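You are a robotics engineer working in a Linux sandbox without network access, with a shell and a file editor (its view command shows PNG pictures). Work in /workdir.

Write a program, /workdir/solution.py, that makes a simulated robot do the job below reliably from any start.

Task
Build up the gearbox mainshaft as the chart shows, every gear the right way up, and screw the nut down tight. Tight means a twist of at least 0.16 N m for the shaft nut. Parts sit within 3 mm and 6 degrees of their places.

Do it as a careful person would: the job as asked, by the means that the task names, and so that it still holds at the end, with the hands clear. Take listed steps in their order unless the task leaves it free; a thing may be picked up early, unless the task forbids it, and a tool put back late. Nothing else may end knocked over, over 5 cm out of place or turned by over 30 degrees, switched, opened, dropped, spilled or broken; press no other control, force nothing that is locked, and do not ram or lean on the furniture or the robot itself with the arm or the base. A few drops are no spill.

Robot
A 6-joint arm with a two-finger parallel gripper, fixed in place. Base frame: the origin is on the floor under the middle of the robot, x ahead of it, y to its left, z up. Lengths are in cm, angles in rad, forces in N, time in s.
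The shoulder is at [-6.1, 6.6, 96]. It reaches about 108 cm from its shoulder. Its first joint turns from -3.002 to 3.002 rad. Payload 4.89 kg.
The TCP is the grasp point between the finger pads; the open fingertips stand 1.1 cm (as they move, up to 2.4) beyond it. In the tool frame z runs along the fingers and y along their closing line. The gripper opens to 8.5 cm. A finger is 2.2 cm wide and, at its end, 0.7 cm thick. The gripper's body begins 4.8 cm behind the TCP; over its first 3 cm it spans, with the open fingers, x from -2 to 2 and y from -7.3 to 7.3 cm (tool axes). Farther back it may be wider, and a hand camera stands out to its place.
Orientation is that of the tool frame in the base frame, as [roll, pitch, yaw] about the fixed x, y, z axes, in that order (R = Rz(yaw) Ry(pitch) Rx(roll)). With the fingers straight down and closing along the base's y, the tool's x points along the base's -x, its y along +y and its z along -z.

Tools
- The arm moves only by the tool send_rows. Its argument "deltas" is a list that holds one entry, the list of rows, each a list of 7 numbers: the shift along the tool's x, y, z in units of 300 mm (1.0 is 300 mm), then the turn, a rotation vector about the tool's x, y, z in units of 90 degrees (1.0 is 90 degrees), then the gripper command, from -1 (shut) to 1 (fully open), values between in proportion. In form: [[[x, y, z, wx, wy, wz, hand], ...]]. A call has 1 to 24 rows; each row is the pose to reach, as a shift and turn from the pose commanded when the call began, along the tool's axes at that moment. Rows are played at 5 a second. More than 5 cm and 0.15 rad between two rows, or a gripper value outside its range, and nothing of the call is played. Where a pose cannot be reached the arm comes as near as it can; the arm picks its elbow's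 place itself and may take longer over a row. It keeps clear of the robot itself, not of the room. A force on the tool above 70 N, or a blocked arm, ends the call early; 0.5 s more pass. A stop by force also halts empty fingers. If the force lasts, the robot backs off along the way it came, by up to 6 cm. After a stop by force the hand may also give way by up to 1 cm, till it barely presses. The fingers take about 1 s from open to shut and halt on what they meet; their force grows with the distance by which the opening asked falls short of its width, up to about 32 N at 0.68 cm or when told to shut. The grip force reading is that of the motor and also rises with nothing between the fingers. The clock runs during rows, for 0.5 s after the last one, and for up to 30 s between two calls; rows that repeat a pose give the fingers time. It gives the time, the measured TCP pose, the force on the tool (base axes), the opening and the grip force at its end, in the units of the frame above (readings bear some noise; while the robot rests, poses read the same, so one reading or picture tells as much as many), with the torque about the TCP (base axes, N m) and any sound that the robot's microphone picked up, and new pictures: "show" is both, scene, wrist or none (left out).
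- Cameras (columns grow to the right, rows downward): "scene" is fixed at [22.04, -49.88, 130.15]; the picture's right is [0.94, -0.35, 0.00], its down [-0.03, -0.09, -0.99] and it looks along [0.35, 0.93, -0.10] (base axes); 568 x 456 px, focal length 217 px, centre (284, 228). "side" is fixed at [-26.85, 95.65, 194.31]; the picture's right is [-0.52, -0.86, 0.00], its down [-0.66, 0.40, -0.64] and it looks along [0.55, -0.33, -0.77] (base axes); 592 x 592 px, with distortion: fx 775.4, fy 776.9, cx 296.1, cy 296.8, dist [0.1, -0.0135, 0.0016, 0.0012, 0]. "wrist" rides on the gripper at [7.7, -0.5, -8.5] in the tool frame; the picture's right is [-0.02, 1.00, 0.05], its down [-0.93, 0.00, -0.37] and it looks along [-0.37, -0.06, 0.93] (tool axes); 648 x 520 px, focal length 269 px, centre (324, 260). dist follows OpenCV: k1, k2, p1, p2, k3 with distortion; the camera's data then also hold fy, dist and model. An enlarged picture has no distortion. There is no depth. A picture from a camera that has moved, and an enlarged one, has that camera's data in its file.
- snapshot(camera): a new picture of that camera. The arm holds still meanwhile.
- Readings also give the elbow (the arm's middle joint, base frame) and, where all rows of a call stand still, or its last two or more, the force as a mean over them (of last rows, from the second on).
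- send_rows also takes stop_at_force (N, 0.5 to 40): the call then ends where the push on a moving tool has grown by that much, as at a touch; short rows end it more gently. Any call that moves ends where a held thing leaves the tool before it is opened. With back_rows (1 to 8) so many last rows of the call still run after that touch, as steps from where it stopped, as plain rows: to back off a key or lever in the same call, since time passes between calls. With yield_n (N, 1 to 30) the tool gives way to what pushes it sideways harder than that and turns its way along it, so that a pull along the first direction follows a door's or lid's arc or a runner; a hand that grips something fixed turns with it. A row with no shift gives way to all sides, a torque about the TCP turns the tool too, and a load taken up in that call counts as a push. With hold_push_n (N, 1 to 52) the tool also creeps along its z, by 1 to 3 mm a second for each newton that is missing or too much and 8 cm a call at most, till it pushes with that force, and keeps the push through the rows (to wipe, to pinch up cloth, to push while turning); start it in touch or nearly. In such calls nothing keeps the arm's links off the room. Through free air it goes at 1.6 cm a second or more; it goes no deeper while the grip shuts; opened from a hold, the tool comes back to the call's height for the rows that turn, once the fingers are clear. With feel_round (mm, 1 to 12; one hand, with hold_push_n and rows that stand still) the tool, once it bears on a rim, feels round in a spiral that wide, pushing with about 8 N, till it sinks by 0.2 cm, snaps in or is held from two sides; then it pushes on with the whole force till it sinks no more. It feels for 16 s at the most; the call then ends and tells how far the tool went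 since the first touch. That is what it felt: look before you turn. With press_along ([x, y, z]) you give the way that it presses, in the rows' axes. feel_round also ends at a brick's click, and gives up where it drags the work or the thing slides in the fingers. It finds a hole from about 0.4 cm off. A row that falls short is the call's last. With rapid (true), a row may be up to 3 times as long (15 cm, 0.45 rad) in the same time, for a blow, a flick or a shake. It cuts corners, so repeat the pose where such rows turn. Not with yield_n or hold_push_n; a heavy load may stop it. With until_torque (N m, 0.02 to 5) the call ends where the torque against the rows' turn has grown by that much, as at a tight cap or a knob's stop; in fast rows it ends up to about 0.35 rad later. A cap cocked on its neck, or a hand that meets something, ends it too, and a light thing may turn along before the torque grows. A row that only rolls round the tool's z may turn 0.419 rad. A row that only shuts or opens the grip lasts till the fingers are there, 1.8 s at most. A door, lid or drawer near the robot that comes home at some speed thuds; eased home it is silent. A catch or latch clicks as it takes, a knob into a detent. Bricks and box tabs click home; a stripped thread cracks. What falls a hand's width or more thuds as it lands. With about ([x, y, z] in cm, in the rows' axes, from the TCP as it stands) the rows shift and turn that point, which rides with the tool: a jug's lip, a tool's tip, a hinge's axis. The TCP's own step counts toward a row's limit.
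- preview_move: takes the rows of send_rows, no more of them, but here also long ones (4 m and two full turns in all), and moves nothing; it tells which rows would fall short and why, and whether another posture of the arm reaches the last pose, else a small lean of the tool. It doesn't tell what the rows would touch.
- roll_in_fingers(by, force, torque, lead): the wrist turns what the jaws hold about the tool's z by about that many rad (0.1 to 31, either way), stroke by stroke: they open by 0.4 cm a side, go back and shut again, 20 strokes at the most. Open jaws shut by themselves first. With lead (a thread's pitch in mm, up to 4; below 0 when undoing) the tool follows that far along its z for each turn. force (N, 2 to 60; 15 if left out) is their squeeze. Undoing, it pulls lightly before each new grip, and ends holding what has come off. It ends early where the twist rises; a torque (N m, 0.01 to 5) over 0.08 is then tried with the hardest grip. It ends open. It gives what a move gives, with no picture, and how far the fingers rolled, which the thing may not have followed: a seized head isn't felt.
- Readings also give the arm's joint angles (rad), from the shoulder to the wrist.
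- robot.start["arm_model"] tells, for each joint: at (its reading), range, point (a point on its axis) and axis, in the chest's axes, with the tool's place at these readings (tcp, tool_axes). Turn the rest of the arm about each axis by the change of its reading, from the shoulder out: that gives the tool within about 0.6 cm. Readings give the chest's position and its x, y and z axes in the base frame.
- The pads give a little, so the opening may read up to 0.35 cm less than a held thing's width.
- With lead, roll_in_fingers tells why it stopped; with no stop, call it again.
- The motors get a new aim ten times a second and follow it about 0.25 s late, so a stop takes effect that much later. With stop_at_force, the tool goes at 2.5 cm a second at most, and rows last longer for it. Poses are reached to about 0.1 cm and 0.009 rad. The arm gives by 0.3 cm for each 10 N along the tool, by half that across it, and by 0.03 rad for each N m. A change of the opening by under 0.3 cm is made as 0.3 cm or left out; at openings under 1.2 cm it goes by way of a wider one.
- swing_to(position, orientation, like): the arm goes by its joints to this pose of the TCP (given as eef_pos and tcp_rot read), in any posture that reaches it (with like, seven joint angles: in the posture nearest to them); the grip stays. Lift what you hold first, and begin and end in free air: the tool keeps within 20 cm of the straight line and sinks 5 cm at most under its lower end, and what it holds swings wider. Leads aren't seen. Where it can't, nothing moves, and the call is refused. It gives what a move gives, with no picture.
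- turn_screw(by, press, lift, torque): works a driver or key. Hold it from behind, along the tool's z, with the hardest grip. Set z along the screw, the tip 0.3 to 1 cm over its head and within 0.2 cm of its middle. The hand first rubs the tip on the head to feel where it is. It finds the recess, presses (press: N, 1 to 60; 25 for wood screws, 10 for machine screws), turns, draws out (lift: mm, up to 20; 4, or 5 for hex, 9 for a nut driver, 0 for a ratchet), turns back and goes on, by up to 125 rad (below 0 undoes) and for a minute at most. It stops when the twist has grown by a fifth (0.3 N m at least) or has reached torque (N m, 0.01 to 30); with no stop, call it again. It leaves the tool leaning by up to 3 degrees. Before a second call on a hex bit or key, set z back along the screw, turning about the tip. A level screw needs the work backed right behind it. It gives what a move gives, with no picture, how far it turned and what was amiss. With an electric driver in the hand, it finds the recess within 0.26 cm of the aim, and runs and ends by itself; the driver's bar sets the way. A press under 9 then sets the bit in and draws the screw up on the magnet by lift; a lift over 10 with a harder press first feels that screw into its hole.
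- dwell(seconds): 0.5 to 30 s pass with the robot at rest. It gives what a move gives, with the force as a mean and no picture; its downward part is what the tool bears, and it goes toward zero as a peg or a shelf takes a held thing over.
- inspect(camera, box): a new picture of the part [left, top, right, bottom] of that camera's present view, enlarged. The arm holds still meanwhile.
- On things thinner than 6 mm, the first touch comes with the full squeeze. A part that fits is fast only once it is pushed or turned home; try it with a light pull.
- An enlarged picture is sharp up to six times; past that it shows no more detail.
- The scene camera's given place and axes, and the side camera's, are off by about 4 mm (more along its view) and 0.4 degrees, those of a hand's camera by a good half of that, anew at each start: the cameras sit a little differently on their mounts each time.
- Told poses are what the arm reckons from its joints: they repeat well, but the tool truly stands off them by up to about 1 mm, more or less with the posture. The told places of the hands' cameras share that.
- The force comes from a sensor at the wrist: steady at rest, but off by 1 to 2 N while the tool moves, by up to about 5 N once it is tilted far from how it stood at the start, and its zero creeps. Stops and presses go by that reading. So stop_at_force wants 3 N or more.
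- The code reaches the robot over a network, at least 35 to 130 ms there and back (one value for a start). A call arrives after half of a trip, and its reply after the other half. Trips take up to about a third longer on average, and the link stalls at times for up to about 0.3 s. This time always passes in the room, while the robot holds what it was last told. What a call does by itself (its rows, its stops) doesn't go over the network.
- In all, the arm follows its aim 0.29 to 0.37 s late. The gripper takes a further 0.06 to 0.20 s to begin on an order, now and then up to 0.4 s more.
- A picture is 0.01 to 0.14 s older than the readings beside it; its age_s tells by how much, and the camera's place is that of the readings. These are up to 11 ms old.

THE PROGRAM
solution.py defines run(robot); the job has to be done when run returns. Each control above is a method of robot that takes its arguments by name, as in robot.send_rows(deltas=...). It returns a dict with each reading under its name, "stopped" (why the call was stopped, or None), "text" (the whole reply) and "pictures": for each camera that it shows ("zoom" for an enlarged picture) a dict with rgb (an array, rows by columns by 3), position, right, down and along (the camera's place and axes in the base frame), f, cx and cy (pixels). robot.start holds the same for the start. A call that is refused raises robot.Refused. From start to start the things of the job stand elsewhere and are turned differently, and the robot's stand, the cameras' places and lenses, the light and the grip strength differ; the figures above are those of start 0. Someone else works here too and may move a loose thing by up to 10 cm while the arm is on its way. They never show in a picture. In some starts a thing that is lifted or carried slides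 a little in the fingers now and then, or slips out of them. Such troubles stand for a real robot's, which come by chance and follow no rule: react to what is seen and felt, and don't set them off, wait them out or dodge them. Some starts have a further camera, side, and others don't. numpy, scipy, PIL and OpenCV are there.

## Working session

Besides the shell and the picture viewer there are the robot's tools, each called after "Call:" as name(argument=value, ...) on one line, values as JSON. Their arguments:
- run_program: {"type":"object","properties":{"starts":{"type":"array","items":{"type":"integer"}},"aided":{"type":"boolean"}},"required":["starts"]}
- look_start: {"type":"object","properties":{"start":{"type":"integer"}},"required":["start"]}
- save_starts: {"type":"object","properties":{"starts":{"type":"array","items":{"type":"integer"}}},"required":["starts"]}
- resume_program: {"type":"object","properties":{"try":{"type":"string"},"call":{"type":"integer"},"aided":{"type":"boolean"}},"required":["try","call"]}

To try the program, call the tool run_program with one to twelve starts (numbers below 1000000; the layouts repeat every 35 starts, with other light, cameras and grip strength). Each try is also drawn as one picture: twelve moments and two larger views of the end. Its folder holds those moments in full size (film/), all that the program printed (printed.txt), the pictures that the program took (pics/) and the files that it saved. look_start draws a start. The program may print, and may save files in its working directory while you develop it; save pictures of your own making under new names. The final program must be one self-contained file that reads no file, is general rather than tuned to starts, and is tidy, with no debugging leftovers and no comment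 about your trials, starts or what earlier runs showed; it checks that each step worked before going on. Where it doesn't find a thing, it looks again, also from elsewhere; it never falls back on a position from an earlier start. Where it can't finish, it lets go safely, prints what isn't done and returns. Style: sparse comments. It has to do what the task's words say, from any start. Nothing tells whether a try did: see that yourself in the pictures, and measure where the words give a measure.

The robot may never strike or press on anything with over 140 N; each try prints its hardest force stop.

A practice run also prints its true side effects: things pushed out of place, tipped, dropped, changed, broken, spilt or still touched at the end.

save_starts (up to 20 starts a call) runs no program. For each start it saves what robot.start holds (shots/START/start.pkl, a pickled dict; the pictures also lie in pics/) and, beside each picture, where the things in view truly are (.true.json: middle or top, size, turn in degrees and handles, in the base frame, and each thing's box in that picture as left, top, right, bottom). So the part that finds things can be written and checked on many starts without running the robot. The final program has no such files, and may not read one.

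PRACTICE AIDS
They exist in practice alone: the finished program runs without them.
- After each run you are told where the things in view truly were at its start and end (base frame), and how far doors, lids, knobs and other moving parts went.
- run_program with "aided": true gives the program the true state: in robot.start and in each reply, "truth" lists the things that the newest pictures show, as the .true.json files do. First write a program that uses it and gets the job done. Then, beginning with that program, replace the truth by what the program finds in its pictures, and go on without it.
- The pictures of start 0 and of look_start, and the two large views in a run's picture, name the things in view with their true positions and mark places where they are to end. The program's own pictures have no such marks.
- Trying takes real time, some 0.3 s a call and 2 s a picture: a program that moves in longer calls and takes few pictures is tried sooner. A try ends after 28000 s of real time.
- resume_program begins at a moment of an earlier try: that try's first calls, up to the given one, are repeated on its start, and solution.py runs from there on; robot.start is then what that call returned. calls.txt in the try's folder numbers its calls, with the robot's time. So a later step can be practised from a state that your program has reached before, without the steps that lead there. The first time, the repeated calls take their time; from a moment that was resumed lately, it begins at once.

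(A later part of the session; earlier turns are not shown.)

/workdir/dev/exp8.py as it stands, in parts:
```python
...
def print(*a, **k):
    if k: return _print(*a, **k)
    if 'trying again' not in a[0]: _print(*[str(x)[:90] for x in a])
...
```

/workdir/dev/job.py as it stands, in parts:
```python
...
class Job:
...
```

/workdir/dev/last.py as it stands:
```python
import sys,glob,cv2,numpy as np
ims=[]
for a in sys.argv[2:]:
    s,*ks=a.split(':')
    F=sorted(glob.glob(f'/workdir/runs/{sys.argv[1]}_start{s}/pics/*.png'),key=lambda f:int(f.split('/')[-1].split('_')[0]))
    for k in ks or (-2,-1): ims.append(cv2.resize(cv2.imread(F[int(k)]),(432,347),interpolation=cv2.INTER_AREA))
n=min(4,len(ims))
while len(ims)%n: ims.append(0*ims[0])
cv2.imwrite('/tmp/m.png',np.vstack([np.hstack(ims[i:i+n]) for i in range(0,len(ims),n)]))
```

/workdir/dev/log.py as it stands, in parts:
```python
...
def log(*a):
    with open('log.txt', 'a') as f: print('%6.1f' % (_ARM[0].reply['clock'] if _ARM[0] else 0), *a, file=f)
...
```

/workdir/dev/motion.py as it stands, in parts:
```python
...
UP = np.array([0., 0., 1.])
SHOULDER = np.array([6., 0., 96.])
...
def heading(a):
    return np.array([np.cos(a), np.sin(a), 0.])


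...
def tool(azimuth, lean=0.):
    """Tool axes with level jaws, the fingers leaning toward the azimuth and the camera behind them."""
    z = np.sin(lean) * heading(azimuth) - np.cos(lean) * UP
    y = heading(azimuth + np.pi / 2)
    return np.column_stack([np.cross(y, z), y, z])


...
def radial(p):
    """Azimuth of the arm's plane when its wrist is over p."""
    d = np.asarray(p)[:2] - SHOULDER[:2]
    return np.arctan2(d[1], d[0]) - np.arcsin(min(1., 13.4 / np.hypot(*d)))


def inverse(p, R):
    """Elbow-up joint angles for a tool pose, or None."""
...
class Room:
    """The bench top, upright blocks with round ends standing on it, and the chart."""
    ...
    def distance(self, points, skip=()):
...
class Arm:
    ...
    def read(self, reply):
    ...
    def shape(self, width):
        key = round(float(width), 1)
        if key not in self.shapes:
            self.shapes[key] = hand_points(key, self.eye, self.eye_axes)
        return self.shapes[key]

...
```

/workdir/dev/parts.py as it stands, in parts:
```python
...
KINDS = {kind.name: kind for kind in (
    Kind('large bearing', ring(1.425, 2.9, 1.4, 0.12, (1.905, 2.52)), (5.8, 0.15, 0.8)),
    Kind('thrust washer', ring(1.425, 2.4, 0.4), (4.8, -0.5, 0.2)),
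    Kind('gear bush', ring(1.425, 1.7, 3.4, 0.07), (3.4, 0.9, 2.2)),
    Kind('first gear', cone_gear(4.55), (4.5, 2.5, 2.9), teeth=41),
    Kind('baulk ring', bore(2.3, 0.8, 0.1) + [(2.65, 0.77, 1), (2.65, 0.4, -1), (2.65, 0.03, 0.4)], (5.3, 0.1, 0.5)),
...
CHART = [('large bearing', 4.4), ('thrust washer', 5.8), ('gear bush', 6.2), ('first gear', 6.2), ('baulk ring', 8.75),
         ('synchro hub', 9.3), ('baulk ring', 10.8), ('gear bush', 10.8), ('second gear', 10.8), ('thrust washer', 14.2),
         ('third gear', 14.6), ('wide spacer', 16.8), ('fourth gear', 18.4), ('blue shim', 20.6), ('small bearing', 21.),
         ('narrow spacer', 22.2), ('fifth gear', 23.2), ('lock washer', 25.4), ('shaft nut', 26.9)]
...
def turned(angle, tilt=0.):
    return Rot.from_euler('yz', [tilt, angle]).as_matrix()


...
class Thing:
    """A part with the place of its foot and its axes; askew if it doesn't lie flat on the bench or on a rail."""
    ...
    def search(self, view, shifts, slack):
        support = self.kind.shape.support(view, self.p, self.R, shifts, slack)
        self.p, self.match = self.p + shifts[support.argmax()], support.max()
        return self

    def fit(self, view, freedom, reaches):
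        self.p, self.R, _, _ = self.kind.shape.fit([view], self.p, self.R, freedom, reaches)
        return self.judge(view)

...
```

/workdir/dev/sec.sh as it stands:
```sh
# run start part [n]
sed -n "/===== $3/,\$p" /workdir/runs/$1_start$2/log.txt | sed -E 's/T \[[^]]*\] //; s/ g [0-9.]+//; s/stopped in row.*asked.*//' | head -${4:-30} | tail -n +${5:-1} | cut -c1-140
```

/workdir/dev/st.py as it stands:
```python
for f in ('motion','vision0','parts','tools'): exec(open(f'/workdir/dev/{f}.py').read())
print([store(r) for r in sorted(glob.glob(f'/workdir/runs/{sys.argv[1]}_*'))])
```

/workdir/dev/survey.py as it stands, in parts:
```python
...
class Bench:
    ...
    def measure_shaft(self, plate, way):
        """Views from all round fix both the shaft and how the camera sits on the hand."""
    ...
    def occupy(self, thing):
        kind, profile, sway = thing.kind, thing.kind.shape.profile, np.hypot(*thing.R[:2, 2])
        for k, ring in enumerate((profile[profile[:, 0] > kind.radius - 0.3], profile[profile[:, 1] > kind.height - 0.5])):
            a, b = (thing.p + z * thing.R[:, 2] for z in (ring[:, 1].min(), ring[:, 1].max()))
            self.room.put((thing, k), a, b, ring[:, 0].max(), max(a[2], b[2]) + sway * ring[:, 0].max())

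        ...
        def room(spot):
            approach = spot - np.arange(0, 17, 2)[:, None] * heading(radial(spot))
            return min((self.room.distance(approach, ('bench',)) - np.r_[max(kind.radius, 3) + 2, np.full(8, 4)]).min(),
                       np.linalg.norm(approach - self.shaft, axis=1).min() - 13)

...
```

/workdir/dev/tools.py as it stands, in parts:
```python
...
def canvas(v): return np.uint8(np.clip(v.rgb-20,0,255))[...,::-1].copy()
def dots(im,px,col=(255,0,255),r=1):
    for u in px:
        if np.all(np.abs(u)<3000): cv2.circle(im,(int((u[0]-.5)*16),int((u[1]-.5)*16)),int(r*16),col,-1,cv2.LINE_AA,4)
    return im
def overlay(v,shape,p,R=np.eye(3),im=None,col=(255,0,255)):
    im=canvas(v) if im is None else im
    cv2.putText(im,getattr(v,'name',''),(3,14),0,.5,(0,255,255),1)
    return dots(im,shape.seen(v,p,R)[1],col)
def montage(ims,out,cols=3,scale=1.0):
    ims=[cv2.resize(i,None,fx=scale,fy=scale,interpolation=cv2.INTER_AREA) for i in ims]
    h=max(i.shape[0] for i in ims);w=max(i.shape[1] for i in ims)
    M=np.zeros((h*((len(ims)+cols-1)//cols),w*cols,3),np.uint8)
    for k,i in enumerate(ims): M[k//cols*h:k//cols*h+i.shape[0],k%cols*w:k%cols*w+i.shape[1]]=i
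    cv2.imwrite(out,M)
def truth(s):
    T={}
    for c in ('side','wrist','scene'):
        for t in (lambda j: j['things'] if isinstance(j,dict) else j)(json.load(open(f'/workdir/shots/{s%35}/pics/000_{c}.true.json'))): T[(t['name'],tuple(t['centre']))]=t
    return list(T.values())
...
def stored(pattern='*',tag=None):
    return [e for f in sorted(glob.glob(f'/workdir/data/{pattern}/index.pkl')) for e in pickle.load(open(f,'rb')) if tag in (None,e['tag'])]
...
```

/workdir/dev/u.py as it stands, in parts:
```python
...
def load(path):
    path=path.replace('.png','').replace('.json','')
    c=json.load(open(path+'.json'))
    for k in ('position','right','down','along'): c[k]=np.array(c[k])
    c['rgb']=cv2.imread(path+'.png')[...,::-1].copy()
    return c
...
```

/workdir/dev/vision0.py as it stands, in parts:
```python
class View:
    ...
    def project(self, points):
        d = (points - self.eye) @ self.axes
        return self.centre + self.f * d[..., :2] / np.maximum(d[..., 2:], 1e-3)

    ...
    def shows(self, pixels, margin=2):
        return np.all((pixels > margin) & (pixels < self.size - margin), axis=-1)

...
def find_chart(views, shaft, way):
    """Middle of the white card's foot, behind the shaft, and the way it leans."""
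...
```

View /tmp/m.png

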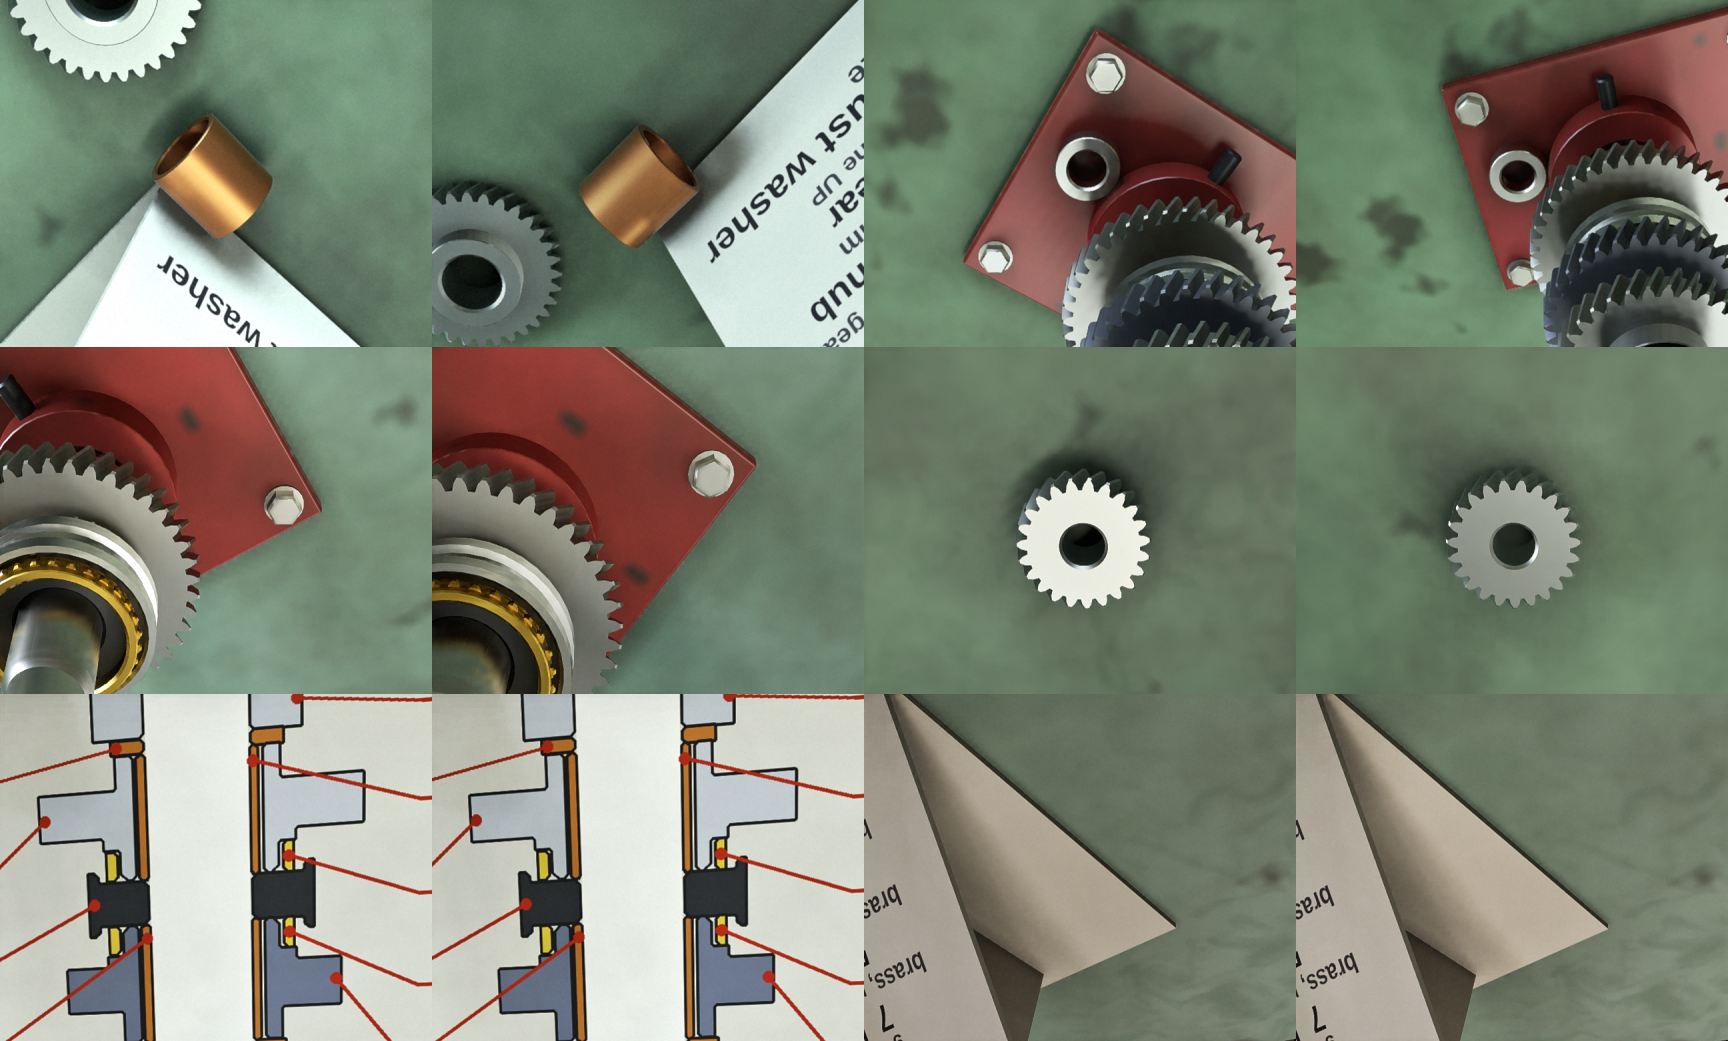

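```bash
cd /workdir && python3 dev/st.py 017 >/dev/null; for s in 14 16 25 3; do grep -B2 Traceback runs/017_start$s/log.txt | head -2 | cut -c1-130; done; grep "note gear bush" runs/017_start16/log.txt | tail -2; grep -h "find_chart" runs/017_start{14,16,23}/log.txt; grep -A12 "lost at" runs/017_start22/log.txt | tail -13 | head -8| cut -c1-130;  grep -A6 "lost at" runs/017_start25/log.txt | tail -7 | cut -c1-130; sh dev/sec.sh 017 14 'gear bush' 60 | grep -A6 "INJECT" | tail -3;  sh dev/sec.sh 017 14 'gear bush' 160 | grep "size_up .51.3" | cut -c1-130
```

```text
3847.4 size_up [79.   54.03 73.78] fifth gear^ [78.91 54.04 73.8 ] tilt 0 m 0.91 e 2.12
3847.4 note fifth gear^ [78.91 54.04 73.78] tilt 0 m 0.00 e 0.00
2554.2 size_up [ 64.86 -44.73  74.85] gear bush [ 65.21 -44.47  75.41] tilt 98 m 0.51 e 0.45
2554.2 note gear bush [ 67.39 -41.91  74.94] tilt 82 m 0.00 e 0.00
2606.5 size_up [87.24 70.09 74.75] narrow spacer [86.65 72.25 76.01] tilt 87 m 0.61 e 0.62
2606.5 note narrow spacer [86.65 72.25 76.01] tilt 87 m 0.61 e 0.62
1378.7 size_up [ 39.2  101.27  73.64] first gear [ 38.88 100.32  76.3 ] tilt 38 m 0.63 e 0.90
1378.7 note first gear [ 38.88 100.32  76.3 ] tilt 38 m 0.63 e 0.90
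 520.7 note gear bush [ 59.42 -44.88  80.98] tilt 0 m 0.79 e 0.99
2554.2 note gear bush [ 67.39 -41.91  74.94] tilt 82 m 0.00 e 0.00
  39.0 find_chart [66.39 63.8  73.78] rel [24.14 11.7 ] angle 8
  38.8 find_chart [ 86.55 -45.32  74.85] rel [21.15 16.98] angle -5
  40.8 find_chart [43.7  78.91 73.53] rel [18.55 17.52] angle -5
1104.7    lost at [61.28 41.7  97.14] now true [-0.08 -0.   -4.24] tilt 0
1104.7 ===== fourth gear 18.4
1111.7 size_up [61.26 41.72 92.88] fourth gear [61.21 41.71 92.91] tilt 1 m 0.39 e 0.19
1121.3 size_up [61.26 41.72 96.28] fourth gear [58.35 42.71 99.39] tilt 97 m 0.16 e -0.20
1130.8 size_up [61.26 41.72 95.98] fourth gear [60.72 41.52 94.68] tilt 9 m 0.24 e -0.48
1140.4 size_up [ 61.26  41.72 101.48] fourth gear [ 63.4   44.7  103.64] tilt 70 m 0.13 e -0.39
1155.3 size_up [65.33 35.92 74.48] fourth gear [65.42 37.54 76.02] tilt 66 m 0.22 e -0.36
1163.9 size_up [55.57 44.52 74.48] fourth gear [54.37 45.15 75.89] tilt 82 m 0.16 e -0.36
1823.0    lost at [66.54 40.8  97.99] now true [-0.14 -0.   -1.09] tilt 0
1823.0 ===== narrow spacer 22.2
1830.0 size_up [66.52 40.77 96.95] narrow spacer [67.57 41.02 96.62] tilt 50 m 0.12 e -0.16
1839.4 size_up [ 66.52  40.77 100.35] narrow spacer [ 66.99  40.36 100.64] tilt 91 m 0.09 e -0.41
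1848.8 size_up [ 66.52  40.77 101.75] narrow spacer [ 64.59  41.24 101.63] tilt 76 m 0.14 e -0.61
1867.3 size_up [72.61 50.35 74.75] narrow spacer [70.8  47.87 75.36] tilt 85 m 0.18 e -0.31
1876.8 size_up [68.14 52.03 74.75] narrow spacer [69.23 49.71 78.75] tilt 94 m 0.18 e -0.42
 367.8    lost at [51.38 41.62 89.  ] now true [-0.08 -0.02 -9.  ] tilt 0
 367.8 ===== gear bush 6.2
 375.4 size_up [51.34 41.6  79.98] gear bush [51.21 40.54 80.06] tilt 16 m 0.53 e 0.33
 375.4 size_up [51.34 41.6  79.98] gear bush [51.21 40.54 80.06] tilt 16 m 0.53 e 0.33
 384.8 size_up [51.34 41.6  83.38] gear bush [53.1  40.53 83.19] tilt 53 m 0.30 e -0.08
 394.1 size_up [51.34 41.6  87.98] gear bush [49.78 37.36 89.55] tilt 87 m 0.24 e -0.32
 403.6 size_up [51.34 41.6  95.28] gear bush [54.19 43.76 95.16] tilt 26 m 0.12 e -0.65
```

```bash
cd /workdir && cat > dev/t_seat.py <<'E'
for f in ('motion','vision0','parts','tools'): exec(open(f'/workdir/dev/{f}.py').read())
from multiprocessing import Pool
cv2.setNumThreads(1)
E=stored('01[27]*','seat')
SH={}
for e in E:
    if e['run'] not in SH: SH[e['run']]=np.array(eval(re.search(r'measure_shaft True (\[.*?\])',open('/workdir/data/%s/log.txt'%e['run']).read())[1]))
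def seated(view,kind,place):
    things = [Thing(kind, place + rise * UP, turned(angle)).fit(view, [0.1, 0.1, 0.2, 0, 0, kind.shape.hexagon], (0.2, 0.12, 0.08, 0.05, 0.04))
                  for rise in (0, 0.3, 0.6, 0.9) for angle in np.radians([0, 15, 30, 45] if kind.shape.hexagon else [0])]
    seen = max(things, key=lambda thing: thing.match)
    return seen.match*(1 if np.linalg.norm(seen.p - place) < 0.24 else -1)
def work(e):
    S=SH[e['run']]; v=EV(e); v.shaft=S; n,place=e['data'][:2]
    k=min((i for i,c in enumerate(CHART) if c[0]==n),key=lambda i:abs(CHART[i][1]-(place-S)[2]))
    return k,seated(v,KINDS[n],place),seated(v,KINDS[CHART[k+1][0]],S+CHART[k+1][1]*UP) if k<18 else 0
if __name__=='__main__':
    R=Pool(2).map(work,E)
    for k in range(19):
        pos=sorted(r[1] for r in R if r[0]==k); neg=sorted(r[2] for r in R if r[0]==k-1)
        print('%-14s'%CHART[k][0],len(pos),'pos',np.array(pos[:3]),'neg',np.array(neg[-3:]))
E
time python3 dev/t_seat.py
```

```text
large bearing  13 pos [0.8  0.8  0.81] neg []
thrust washer  16 pos [0.81 0.83 0.84] neg [0.32 0.33 0.35]
gear bush      13 pos [0.82 0.83 0.83] neg [0.1  0.1  0.11]
first gear     13 pos [0.75 0.75 0.75] neg [0.23 0.26 0.27]
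baulk ring     13 pos [0.41 0.73 0.76] neg [-0.18 -0.18 -0.17]
synchro hub    13 pos [0.84 0.84 0.85] neg [0.11 0.13 0.16]
baulk ring     13 pos [0.8  0.8  0.82] neg [-0.12 -0.11  0.14]
gear bush      11 pos [0.56 0.81 0.82] neg [-0.15 -0.14 -0.13]
second gear    11 pos [0.66 0.67 0.73] neg [0.22 0.22 0.24]
thrust washer  10 pos [0.85 0.86 0.86] neg [0.23 0.24 0.26]
third gear     8 pos [0.74 0.75 0.77] neg [0.09 0.13 0.13]
wide spacer    10 pos [0.79 0.79 0.85] neg [-0.09  0.14  0.15]
fourth gear    9 pos [0.72 0.81 0.83] neg [0.08 0.08 0.13]
blue shim      9 pos [0.79 0.8  0.8 ] neg [0.22 0.22 0.24]
small bearing  8 pos [0.74 0.82 0.84] neg [-0.06  0.12  0.2 ]
narrow spacer  6 pos [0.79 0.85 0.87] neg [0.09 0.1  0.1 ]
fifth gear     5 pos [0.75 0.8  0.92] neg [-0.14 -0.14 -0.12]
lock washer    5 pos [0.84 0.85 0.87] neg [0.45 0.48 0.53]
shaft nut      5 pos [0.8  0.85 0.86] neg [0.09 0.16 0.17]
real	0m13.343s
user	0m24.242s
sys	0m0.515s
```

```bash
cd /workdir && grep -E "SEATED.* m 0\.[0-6]" runs/017*/log.txt | cut -c1-140; cat > /tmp/v.py <<'E'
for f in ('motion','vision0','parts','tools'): exec(open(f'/workdir/dev/{f}.py').read())
ims=[]
for e in stored('017*','seat'):
    L=open('/workdir/data/%s/log.txt'%e['run']).read()
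    if re.search(r'%.1f   SEATED.* m 0\.[0-6]'%e['clock'],L): ims.append(overlay(EV(e),KINDS[e['data'][0]].shape,e['data'][1]))
montage(ims,'/tmp/m.png',3,.7)
E
python3 /tmp/v.py
```

```text
runs/017_start21/log.txt: 904.4   SEATED [ 0.03 -0.03  0.03] m 0.67 true [ 0.   -0.07  0.08] tilt 0
runs/017_start24/log.txt: 717.2   SEATED [0.01 0.01 0.03] m 0.40 true [-0.04  0.02  0.1 ] tilt 180
runs/017_start25/log.txt: 834.6   SEATED [ 0.02 -0.03  0.03] m 0.56 true [-0.12  0.03 -0.05] tilt 0
```

View /tmp/m.png

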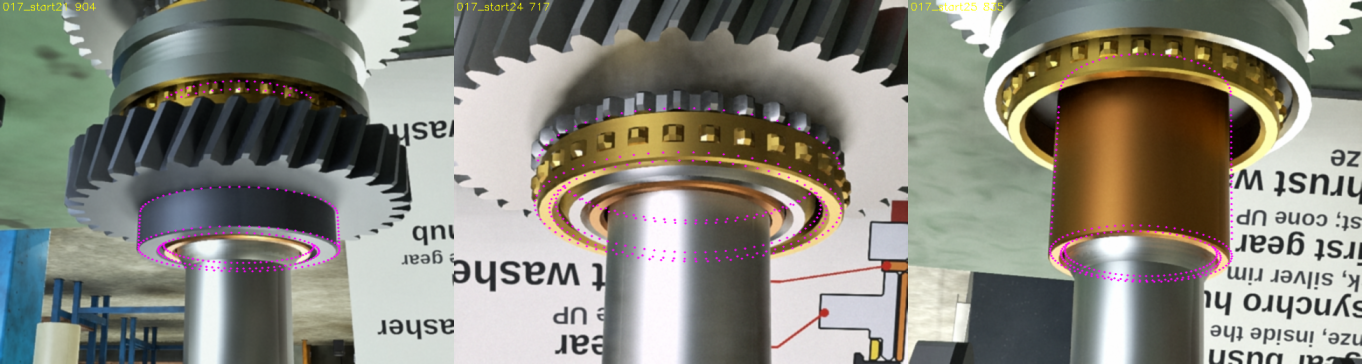

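```bash
cd /workdir && sh dev/sec.sh 017 14 'first gear' 9 | cut -c1-120; echo ...; sed -n '/lay down at.*True/,$p' runs/017_start14/log.txt | sed -E 's/T \[[^]]*\] //; s/ g [0-9.]+//; s/stopped in row.*asked.*//' | head -22 | cut -c1-130;  grep -A12 "lay down at.*True" runs/017_start21/log.txt | sed -E 's/T \[[^]]*\] //; s/ g [0-9.]+//; s/stopped in row.*asked.*//'| cut -c1-130
```

```text
1588.0 ===== first gear 6.2
1588.0   grasp lean 44 low 2.50 turn 14 free 1.30 world 44 roll 0 direct
1594.9   look [0.02 0.   0.01] m 0.85 true [ 0.   -0.06  0.01] tilt 0
1599.0    down [-0.15  0.03 -0.09] | F [-0.3  0.1  0.4] w 5.73
1600.7    shut | F [-1.7  0.4  3. ] w 4.83
1600.7    LOST | F [-1.7  0.4  3. ] w 4.83
1600.7 SETBACK it is not in the fingers
1604.7    lost at [55.33 32.51 73.84] now true [ 0.17 -0.01 -0.04] tilt 0
1604.7 ===== first gear 6.2
...
1873.1   lay down at [59.34 19.6  73.78] True
1880.9   in hand [ 0.41  0.01 -0.02] tilt -2.4 m 0.22 true [ 0.2  -1.93 -2.67] tilt 130 SLID
1885.7    STOP z 0.25 off [-0.25 -0.03] | F [-0.6  0.1 -5.7] w 4.54 
1894.7 note first gear^ [59.14 22.21 73.78] tilt 0 m 0.86 e 2.66
1901.8 size_up [59.14 22.21 73.78] first gear^ [59.12 22.24 73.76] tilt 0 m 0.84 e 2.55
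1901.8 note first gear^ [59.12 22.24 73.78] tilt 0 m 0.00 e 0.00
1901.8   grasp lean 46 low 2.62 turn 0 free 3.27 world 46 roll 0 direct
1907.0   look [-0.01  0.    0.02] m 0.67 
1911.0    down [-0.07  0.03 -0.01] | F [-0.5 -0.7  0.5] w 5.82
1913.0    shut | F [-0.5 -1.5  0.5] w 4.61
1914.5    lifted | F [ 0.  -0.9 -7.1] w 4.61
1914.5 ===== first gear 6.2
1914.5   grasp lean 46 low 2.50 turn 91 free 0.84 world 50 roll 26 direct
1914.5   lay down at [59.34 19.6  73.78] True
1922.3   in hand [0.51 0.01 0.06] tilt -3.9 m 0.23 true [ 0.22 -1.98 -2.73] tilt 131 SLID
1927.1    STOP z 0.28 off [-0.28 -0.04] | F [-0.4  0.  -6. ] w 4.54 
1936.3 note first gear^ [59.1  22.59 73.78] tilt 0 m 0.87 e 2.72
1943.1 size_up [59.1  22.59 73.78] first gear^ [59.12 22.6  73.76] tilt 0 m 0.84 e 2.56
1943.1 note first gear^ [59.12 22.6  73.78] tilt 0 m 0.00 e 0.00
1943.1   grasp lean 46 low 2.62 turn 0 free 3.27 world 46 roll 0 direct
1948.3   look [-0.03 -0.    0.02] m 0.69 
1952.4    down [-0.05  0.08 -0.  ] | F [-0.3 -0.9  0.5] w 5.82
 784.4   lay down at [62.3  26.77 74.42] True
 791.4   in hand [-0.26 -0.05  0.08] tilt 3.0 m 0.77 true [ 0.37 -1.76 -1.47] tilt 87 SLID
 797.7    STOP z -0.02 off [0.02 0.06] | F [-0.5 -0.2 -2. ] w 7.84 
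 806.8 note narrow spacer [53.36 30.36 74.41] tilt 0 m 0.71 e 1.16
 816.5 size_up [53.36 30.36 74.42] narrow spacer [53.37 30.35 74.48] tilt 1 m 0.65 e 0.97
 816.5 note narrow spacer [53.37 30.35 74.42] tilt 0 m 0.00 e 0.00
 831.3 size_up [57.83 42.07 74.42] second gear [56.72 44.05 80.43] tilt 96 m 0.19 e -0.45
 841.3 size_up [64.28 10.55 74.42] second gear [61.64 11.92 81.99] tilt 85 m 0.10 e -0.77
 851.7 size_up [62.12 26.79 74.42] second gear [62.46 25.07 78.41] tilt 90 m 0.55 e 0.64
 851.7 note second gear [62.46 25.07 78.41] tilt 90 m 0.55 e 0.64
 851.7   grasp lean 46 low 0.60 turn 91 free 1.79 world 48 roll -21 direct
 861.2   look [ 0.04  0.02 -0.05] m 0.76 true [-0.04 -0.05  0.04] tilt 90
 865.3    down [ 0.04 -0.1   0.06] | F [ 0.5 -2.4  0.1] w 8.53
```

```bash
cd /workdir && cat > dev/t_chart2.py <<'E'
for f in ('motion','vision0','parts','tools'): exec(open(f'/workdir/dev/{f}.py').read())
from multiprocessing import Pool
cv2.setNumThreads(1)
def work(run):
    s=int(run.split('start')[1]); L=open(run+'/log.txt').read()
    m=re.search(r'measure_shaft True (\[.*?\]) (\[.*?\]) (\[.*?\])',L)
    if not m: return '',None
    S,way,mount=(np.array(eval(m[k])) for k in (1,2,3))
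    c=[t for t in truth(s) if t['name']=='chart'][0]; sh=[t for t in truth(s) if 'shaft' in t['name'] and 'nut' not in t['name']]
    F=sorted(glob.glob(run+'/pics/*_wrist.png'),key=lambda f:int(f.split('/')[-1].split('_')[0]))[-8:]
    if len(F)<8: return '',None
    vs=[V(f,mount) for f in F]; t0=time.time(); foot,away=find_chart(vs,S,way)
    ta=heading(np.radians(c['turn_deg'] if 'turn_deg' in c else c['turn'])+np.pi/2); ta*=np.sign(ta@way)
    B=np.array([ta,np.cross(UP,ta),UP]); mid=foot+15*(.49*away+.87*UP)
    corners = np.array([(-21, 0), (21, 0), (21, 30), (-21, 30), (-21, 0)]); rim = np.vstack([np.linspace(a, b, 22) for a, b in zip(corners, corners[1:])])
    im=[dots(canvas(v),v.project(foot+rim@np.array([np.cross(UP, away), 0.49 * away + 0.87 * UP])),r=3) for v in vs]
    return '%2d err %s angle err %.0f | true rel %s angle %.0f  %.0fs'%(s,B@(mid-c['centre']),np.degrees(np.arcsin(np.cross(ta,away)[2])),np.array([way,np.cross(UP,way),UP])@(c['centre']-S),np.degrees(np.arcsin(np.cross(way,ta)[2])),time.time()-t0),im
if __name__=='__main__':
    print([t for t in truth(14) if t['name']=='chart'][0])
    runs=sorted(glob.glob('/workdir/runs/01[27]_*'))
    for run,(r,im) in zip(runs,Pool(2).map(work,runs)):
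        if r: print(r)
        if run.endswith('7_start'+sys.argv[1]): montage(im,'/tmp/m.png',4,.6)
E
python3 dev/t_chart2.py 14
```

```text
Traceback (most recent call last):
  File "/workdir/dev/t_chart2.py", line 19, in <module>
    print([t for t in truth(14) if t['name']=='chart'][0])
          ~~~~~~~~~~~~~~~~~~~~~~~~~~~~~~~~~~~~~~~~~~~~^^^
IndexError: list index out of range
```

View /tmp/m.png

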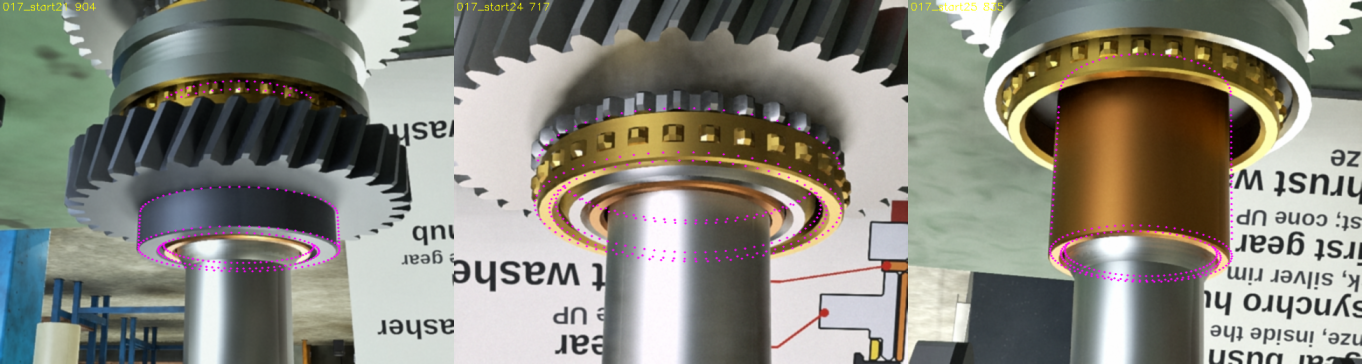

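```bash
cd /workdir && cat > dev/t_chart2.py <<'E'
for f in ('motion','vision0','parts','tools'): exec(open(f'/workdir/dev/{f}.py').read())
from multiprocessing import Pool
cv2.setNumThreads(1)
def work(run):
    s=int(run.split('start')[1]); L=open(run+'/log.txt').read()
    m=re.search(r'measure_shaft True (\[.*?\]) (\[.*?\]) (\[.*?\])',L)
    S,way,mount=(np.array(eval(m[k])) for k in (1,2,3))
    F=sorted(glob.glob(run+'/pics/*_wrist.png'),key=lambda f:int(f.split('/')[-1].split('_')[0]))[-8:]
    if len(F)<8: return '%d: %d pics'%(s,len(F)),None
    vs=[V(f,mount) for f in F]; t0=time.time(); foot,away=find_chart(vs,S,way)
    corners = np.array([(-21, 0), (21, 0), (21, 30), (-21, 30), (-21, 0)]); rim = np.vstack([np.linspace(a, b, 22) for a, b in zip(corners, corners[1:])])
    P=foot+rim@np.array([np.cross(UP, away), 0.49 * away + 0.87 * UP])
    v=max(vs,key=lambda v:v.shows(v.project(P)).sum())
    return '%2d rel %s angle %.0f  %.0fs'%(s,np.array([way,np.cross(UP,way)])@(foot-S),np.degrees(np.arcsin(np.cross(way,away)[2])),time.time()-t0),cv2.putText(dots(canvas(v),v.project(P),r=3)[::-1,::-1].copy(),str(s),(5,40),0,1.4,(0,255,255),3)
if __name__=='__main__':
    R=Pool(2).map(work,sorted(glob.glob('/workdir/runs/%s_*'%sys.argv[1])))
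    print(*[r for r,_ in R],sep='\n'); montage([i for _,i in R if i is not None],'/tmp/m.png',4,.62)
E
python3 dev/t_chart2.py 014
```

```text
multiprocessing.pool.RemoteTraceback: 
"""
Traceback (most recent call last):
  File "/workdir/dev/t_chart2.py", line 7, in work
    S,way,mount=(np.array(eval(m[k])) for k in (1,2,3))
    ^^^^^^^^^^^
  File "/workdir/dev/t_chart2.py", line 7, in <genexpr>
    S,way,mount=(np.array(eval(m[k])) for k in (1,2,3))
                               ~^^^
TypeError: 'NoneType' object is not subscriptable
"""

The above exception was the direct cause of the following exception:

Traceback (most recent call last):
  File "/workdir/dev/t_chart2.py", line 16, in <module>
    R=Pool(2).map(work,sorted(glob.glob('/workdir/runs/%s_*'%sys.argv[1])))
TypeError: 'NoneType' object is not subscriptable
```

View /tmp/m.png

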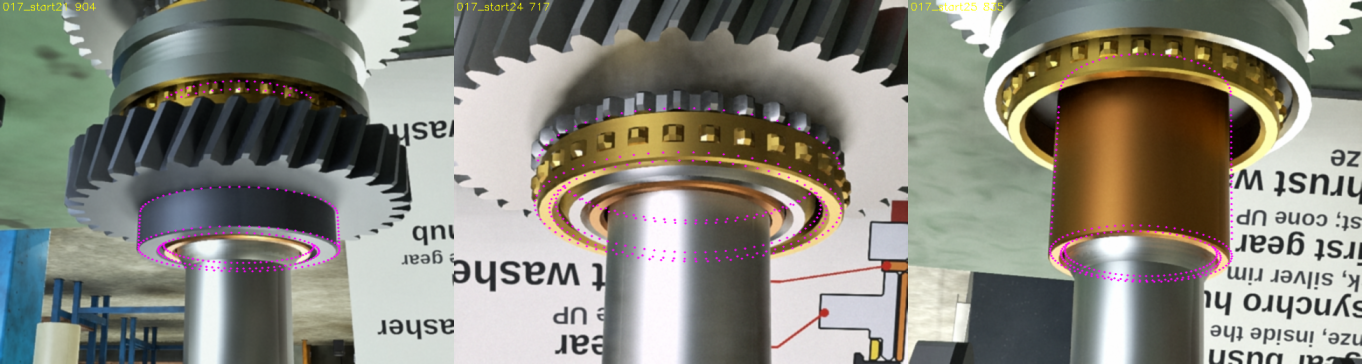

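```bash
cd /workdir && rm /tmp/m.png; sed -i "s|L=open(run+'/log.txt')|L=open(run.replace('014','017')+'/log.txt')|" dev/t_chart2.py && python3 dev/t_chart2.py 014 2>&1 | tail -9
```

```text
14 rel [24.14 11.7 ] angle 8  4s
16 rel [21.02 17.13] angle -5  4s
21 rel [17.35 22.55] angle 2  4s
22 rel [14.54 15.9 ] angle 5  3s
23 rel [18.55 17.52] angle -6  4s
24 rel [18.18 14.  ] angle 10  4s
25 rel [16.64 23.09] angle 5  3s
 3 rel [20.48  4.59] angle 15  4s
```

View /tmp/m.png

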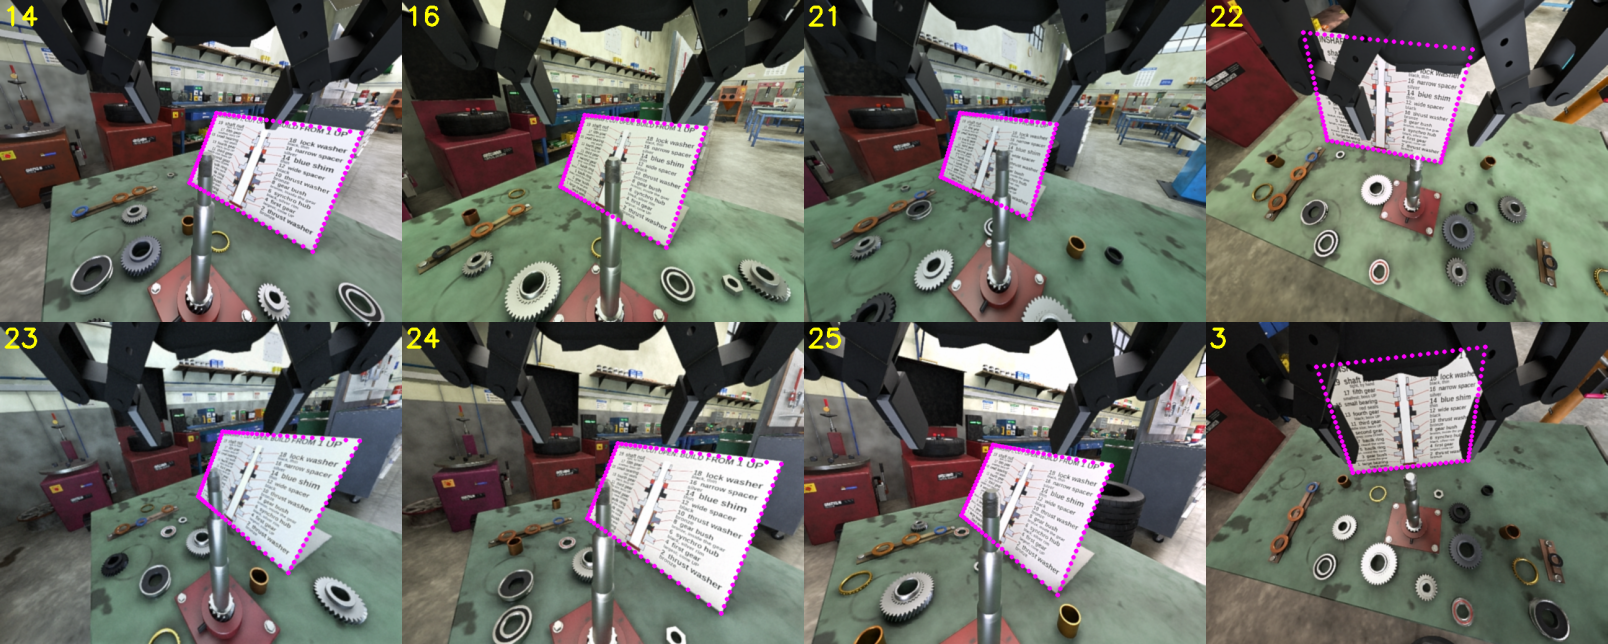

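```bash
cd /workdir && cat > dev/off.py <<'E'
for f in ('motion','vision0','parts','survey','job','tools'): exec(open(f'/workdir/dev/{f}.py').read())
log=print; say=lambda *a:None; keep=lambda *a:None
def _t(t): return t and '%s%s %s tilt %.0f m %.2f e %.2f' % (t.kind.name, '^' * t.kind.inverted, t.p, np.degrees(np.arccos(min(1, t.R[2, 2]))), t.match, t.evidence)
class Fake:
    def __init__(s,k): s.start=pickle.load(open(f'/workdir/shots/{k%35}/start.pkl','rb'))
def rebuild(run,k,fitted=0):
    L=open(f'/workdir/runs/{run}_start{k}/log.txt').read()
    m=re.search(r'measure_shaft True (\[.*?\]) (\[.*?\]) (\[.*?\])',L); S,way,mount=(np.array(eval(m[k])) for k in (1,2,3))
    m=re.search(r'find_chart \[(.*?)\].*angle (.*)',L); foot=np.array(m[1].split(),float); away=turned(np.radians(float(m[2])))@way
    job=Job(Fake(k)); b=job.bench; job.arm.room=Room(0)
    job.arm.travel=lambda *a,**k:True; job.arm.line=lambda *a,**k:True; b.snapshot=lambda:None; z=b.zoom; b.zoom=lambda *a:None
    g=globals(); old=g['fit_shaft'],g['find_chart']; g['fit_shaft']=lambda *a:(1,S,mount); g['find_chart']=lambda *a:(foot,away)
    b.measure_shaft(S,way); g['fit_shaft'],g['find_chart']=old
    for n,s in CHART[:fitted]: b.occupy(Thing(KINDS[n],S+s*UP))
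    job.chart=lambda p:np.array([away,np.cross(UP,away),UP])@(p-foot)
    return job
E
cat > /tmp/t.py <<'E'
exec(open('/workdir/dev/off.py').read())
for k,p in ((14,[78.91,54.04,73.78]),(23,[58.0,63.2,75.3]),(16,[90.3,-19.2,76.6]),(25,[86.1,70.1,88])):
    j=rebuild('017',k); p=np.array(p); print(k,j.chart(p),np.hypot(*(p-SHOULDER)[:2]),j.bench.room.distance(p[None],('bench',)),j.bench.way)
j=rebuild('017',14)
for r in range(84,112,3):
    print(r,[(l,None if (q:=inverse(SHOULDER*[1,1,0]+[r,0,76],tool(radial(SHOULDER+[r,0,0]),np.radians(l)))) is None else round(q[2],2)) for l in (0,15,30,46,60)])
E
python3 /tmp/t.py | sed 's/np.float64//g'
```

```text
14 [  3.86 -15.4    0.  ] 90.75345558159204 [-3.36] [0.87 0.5  0.  ]
23 [  3.62 -20.93   1.77] 81.84277610149842 [-1.07] [0.79 0.61 0.  ]
16 [-15.72  21.19   1.75] 86.45883413509576 [14.54] [ 0.77 -0.64 -0.  ]
25 [ 9.28  0.05 13.25] 106.44256667330039 [-1.59] [0.97 0.23 0.  ]
84 [(0, (0.93)), (15, (1.22)), (30, (1.41)), (46, (1.51)), (60, (1.52))]
87 [(0, (0.75)), (15, (1.08)), (30, (1.29)), (46, (1.4)), (60, (1.41))]
90 [(0, (0.51)), (15, (0.93)), (30, (1.16)), (46, (1.28)), (60, (1.3))]
93 [(0, None), (15, (0.74)), (30, (1.02)), (46, (1.16)), (60, (1.17))]
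96 [(0, None), (15, (0.5)), (30, (0.85)), (46, (1.01)), (60, (1.03))]
99 [(0, None), (15, None), (30, (0.65)), (46, (0.85)), (60, (0.88))]
102 [(0, None), (15, None), (30, (0.35)), (46, (0.65)), (60, (0.69))]
105 [(0, None), (15, None), (30, None), (46, (0.35)), (60, (0.42))]
108 [(0, None), (15, None), (30, None), (46, None), (60, None)]
111 [(0, None), (15, None), (30, None), (46, None), (60, None)]
```

```bash
cd /workdir && python3 dev/last.py 017 14:-3:-4:-5:-6 23:-3:-4:-5:-7; tail -32 runs/017_start14/log.txt | head -14 | cut -c1-130
```

```text
3733.2   look [-0.01 -0.02  0.04] m 0.91 true [ 0.03  0.04 -0.03] tilt 0
3737.2    down [-0.14 -0.08  0.04] | F [0.  0.7 0.3] T [-0.05, -0.03, 0.04] w 6.27 g 0.0 hardest press of base, trunk or arm so fa
3739.2    shut | F [-0.2  0.3  0.2] T [-0.15, -0.03, 0.05] w 4.99 g 33.7 hardest press of base, trunk or arm so far: 32 N
3740.7    lifted | F [ 0.1 -0.2 -2.2] T [0.08, -0.02, 0.01] w 4.99 g 33.8 hardest press of base, trunk or arm so far: 32 N
3740.7 INJECT carry 10 20
3748.8    TRAVEL STOPPED | F [ 0.2 -0.1 -0. ] T [0.08, 0.02, 0.02] w 4.06 g 0.1 hardest press of base, trunk or arm so far: 32 N
3749.9    LOST | F [-1.  -0.3 -0.5] T [0.1, -0.17, 0.01] w 4.06 g 0.0 hardest press of base, trunk or arm so far: 32 N
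3749.9 SETBACK it is not in the fingers
3753.8    lost at [ 53.12  41.75 104.97] now true [ 10.98  -1.85 -31.17] tilt 0
3753.8 ===== fifth gear 23.2
3769.7 size_up [50.54 56.02 73.78] fifth gear [50.72 54.7  76.54] tilt 77 m 0.00 e -0.61
3778.6 size_up [51.34 41.6  96.98] fifth gear [ 51.2   38.63 100.89] tilt 101 m 0.30 e -0.09
3787.8 size_up [ 51.34  41.6  100.38] fifth gear [ 48.61  38.52 101.9 ] tilt 96 m 0.21 e -0.25
3797.2 size_up [ 51.34  41.6  100.78] fifth gear^ [ 50.4  40.7 101.9] tilt 74 m 0.21 e -0.11
```

View /tmp/m.png

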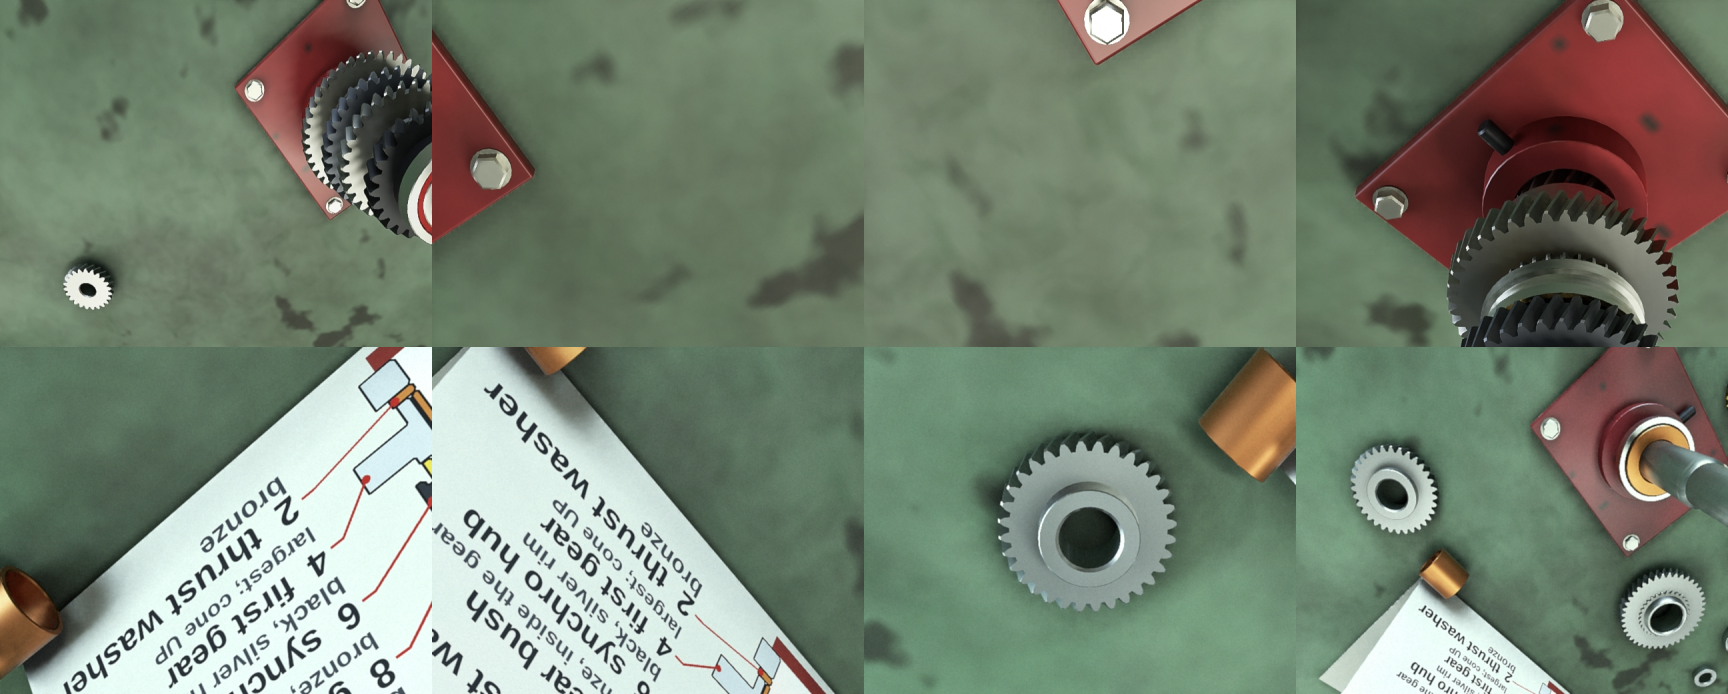

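```bash
cd /workdir && cat > /tmp/t.py <<'E'
exec(open('/workdir/dev/off.py').read())
ims=[]
for k,idx in ((23,-7),(14,-3)):
    L=open(f'/workdir/runs/017_start{k}/log.txt').read(); j=rebuild('017',k)
    m=re.search(r'find_chart \[(.*?)\].*angle (.*)',L); foot=np.array(m[1].split(),float); away=turned(np.radians(float(m[2])))@j.bench.way
    corners = np.array([(-21, 0), (21, 0), (21, 30), (-21, 30), (-21, 0)]); rim = np.vstack([np.linspace(a, b, 22) for a, b in zip(corners, corners[1:])])
    P=foot+rim@np.array([np.cross(UP, away), 0.49 * away + 0.87 * UP])
    for run,i in (('017',idx),('014',0),('014',1)):
        F=sorted(glob.glob(f'/workdir/runs/{run}_start{k}/pics/*.png'),key=lambda f:int(f.split('/')[-1].split('_')[0]))
        v=V(F[i],j.bench.mount); ims.append(dots(canvas(v),v.project(P),r=3))
montage(ims,'/tmp/m.png',3,.7)
E
python3 /tmp/t.py
```

```text
(no output)
```

View /tmp/m.png

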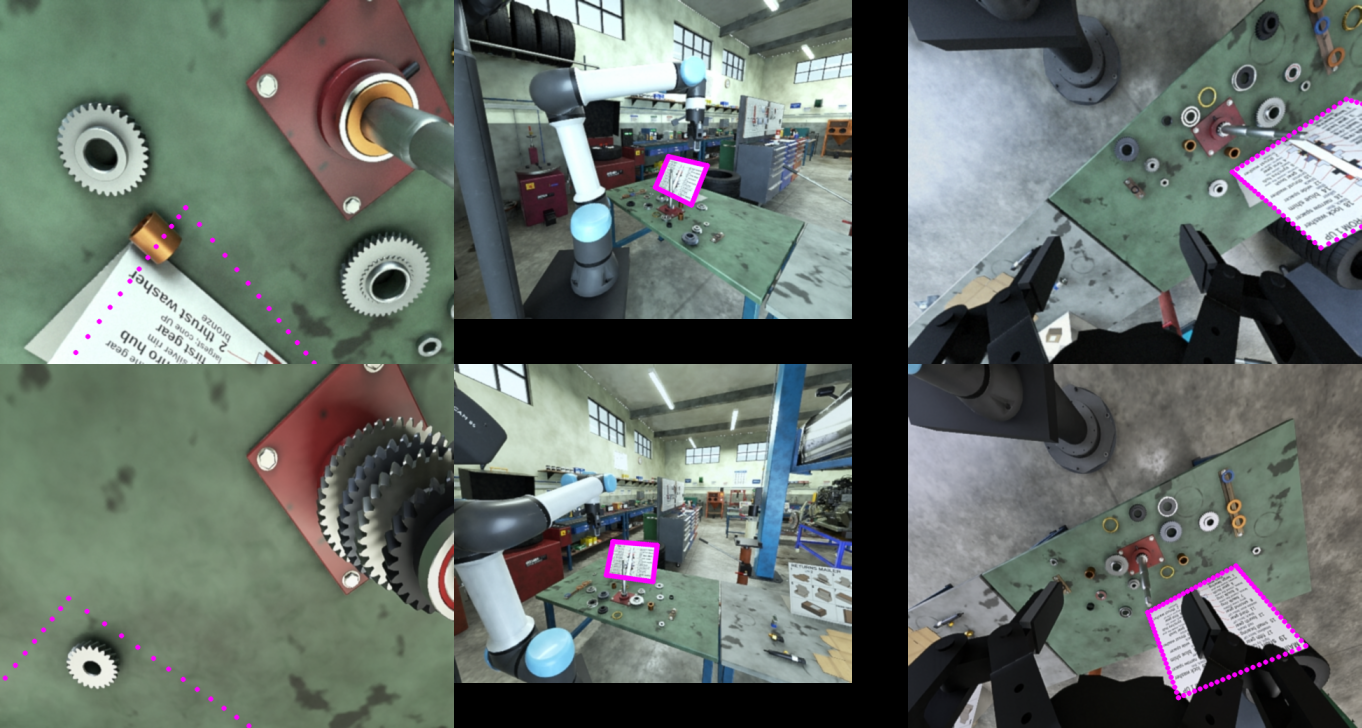

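```bash
cd /workdir && cat runs/017_start14/printed.txt | tail -3; python3 - <<'E'
import cv2,glob,numpy as np
rows=[]
for k,(x,y) in ((14,(255,290)),(23,(325,265))):
    F=sorted(glob.glob(f'runs/017_start{k}/film/*.png')); ims=[]
    for f in F:
        im=cv2.imread(f); s=im.shape[1]/568; c=cv2.resize(im[int((y-70)*s):int((y+70)*s),int((x-80)*s):int((x+80)*s)],(272,238),interpolation=cv2.INTER_CUBIC); cv2.putText(c,f.split('_')[-1][:-4],(3,15),0,.55,(0,255,255),2); ims.append(c)
    rows+=[np.hstack(ims[:6]),np.hstack(ims[6:])]
cv2.imwrite('/tmp/m.png',np.vstack(rows))
E
```

```text
Stopped at the fifth gear: there is no room to get at it. Not done: fifth gear, lock washe
cpu 723
```

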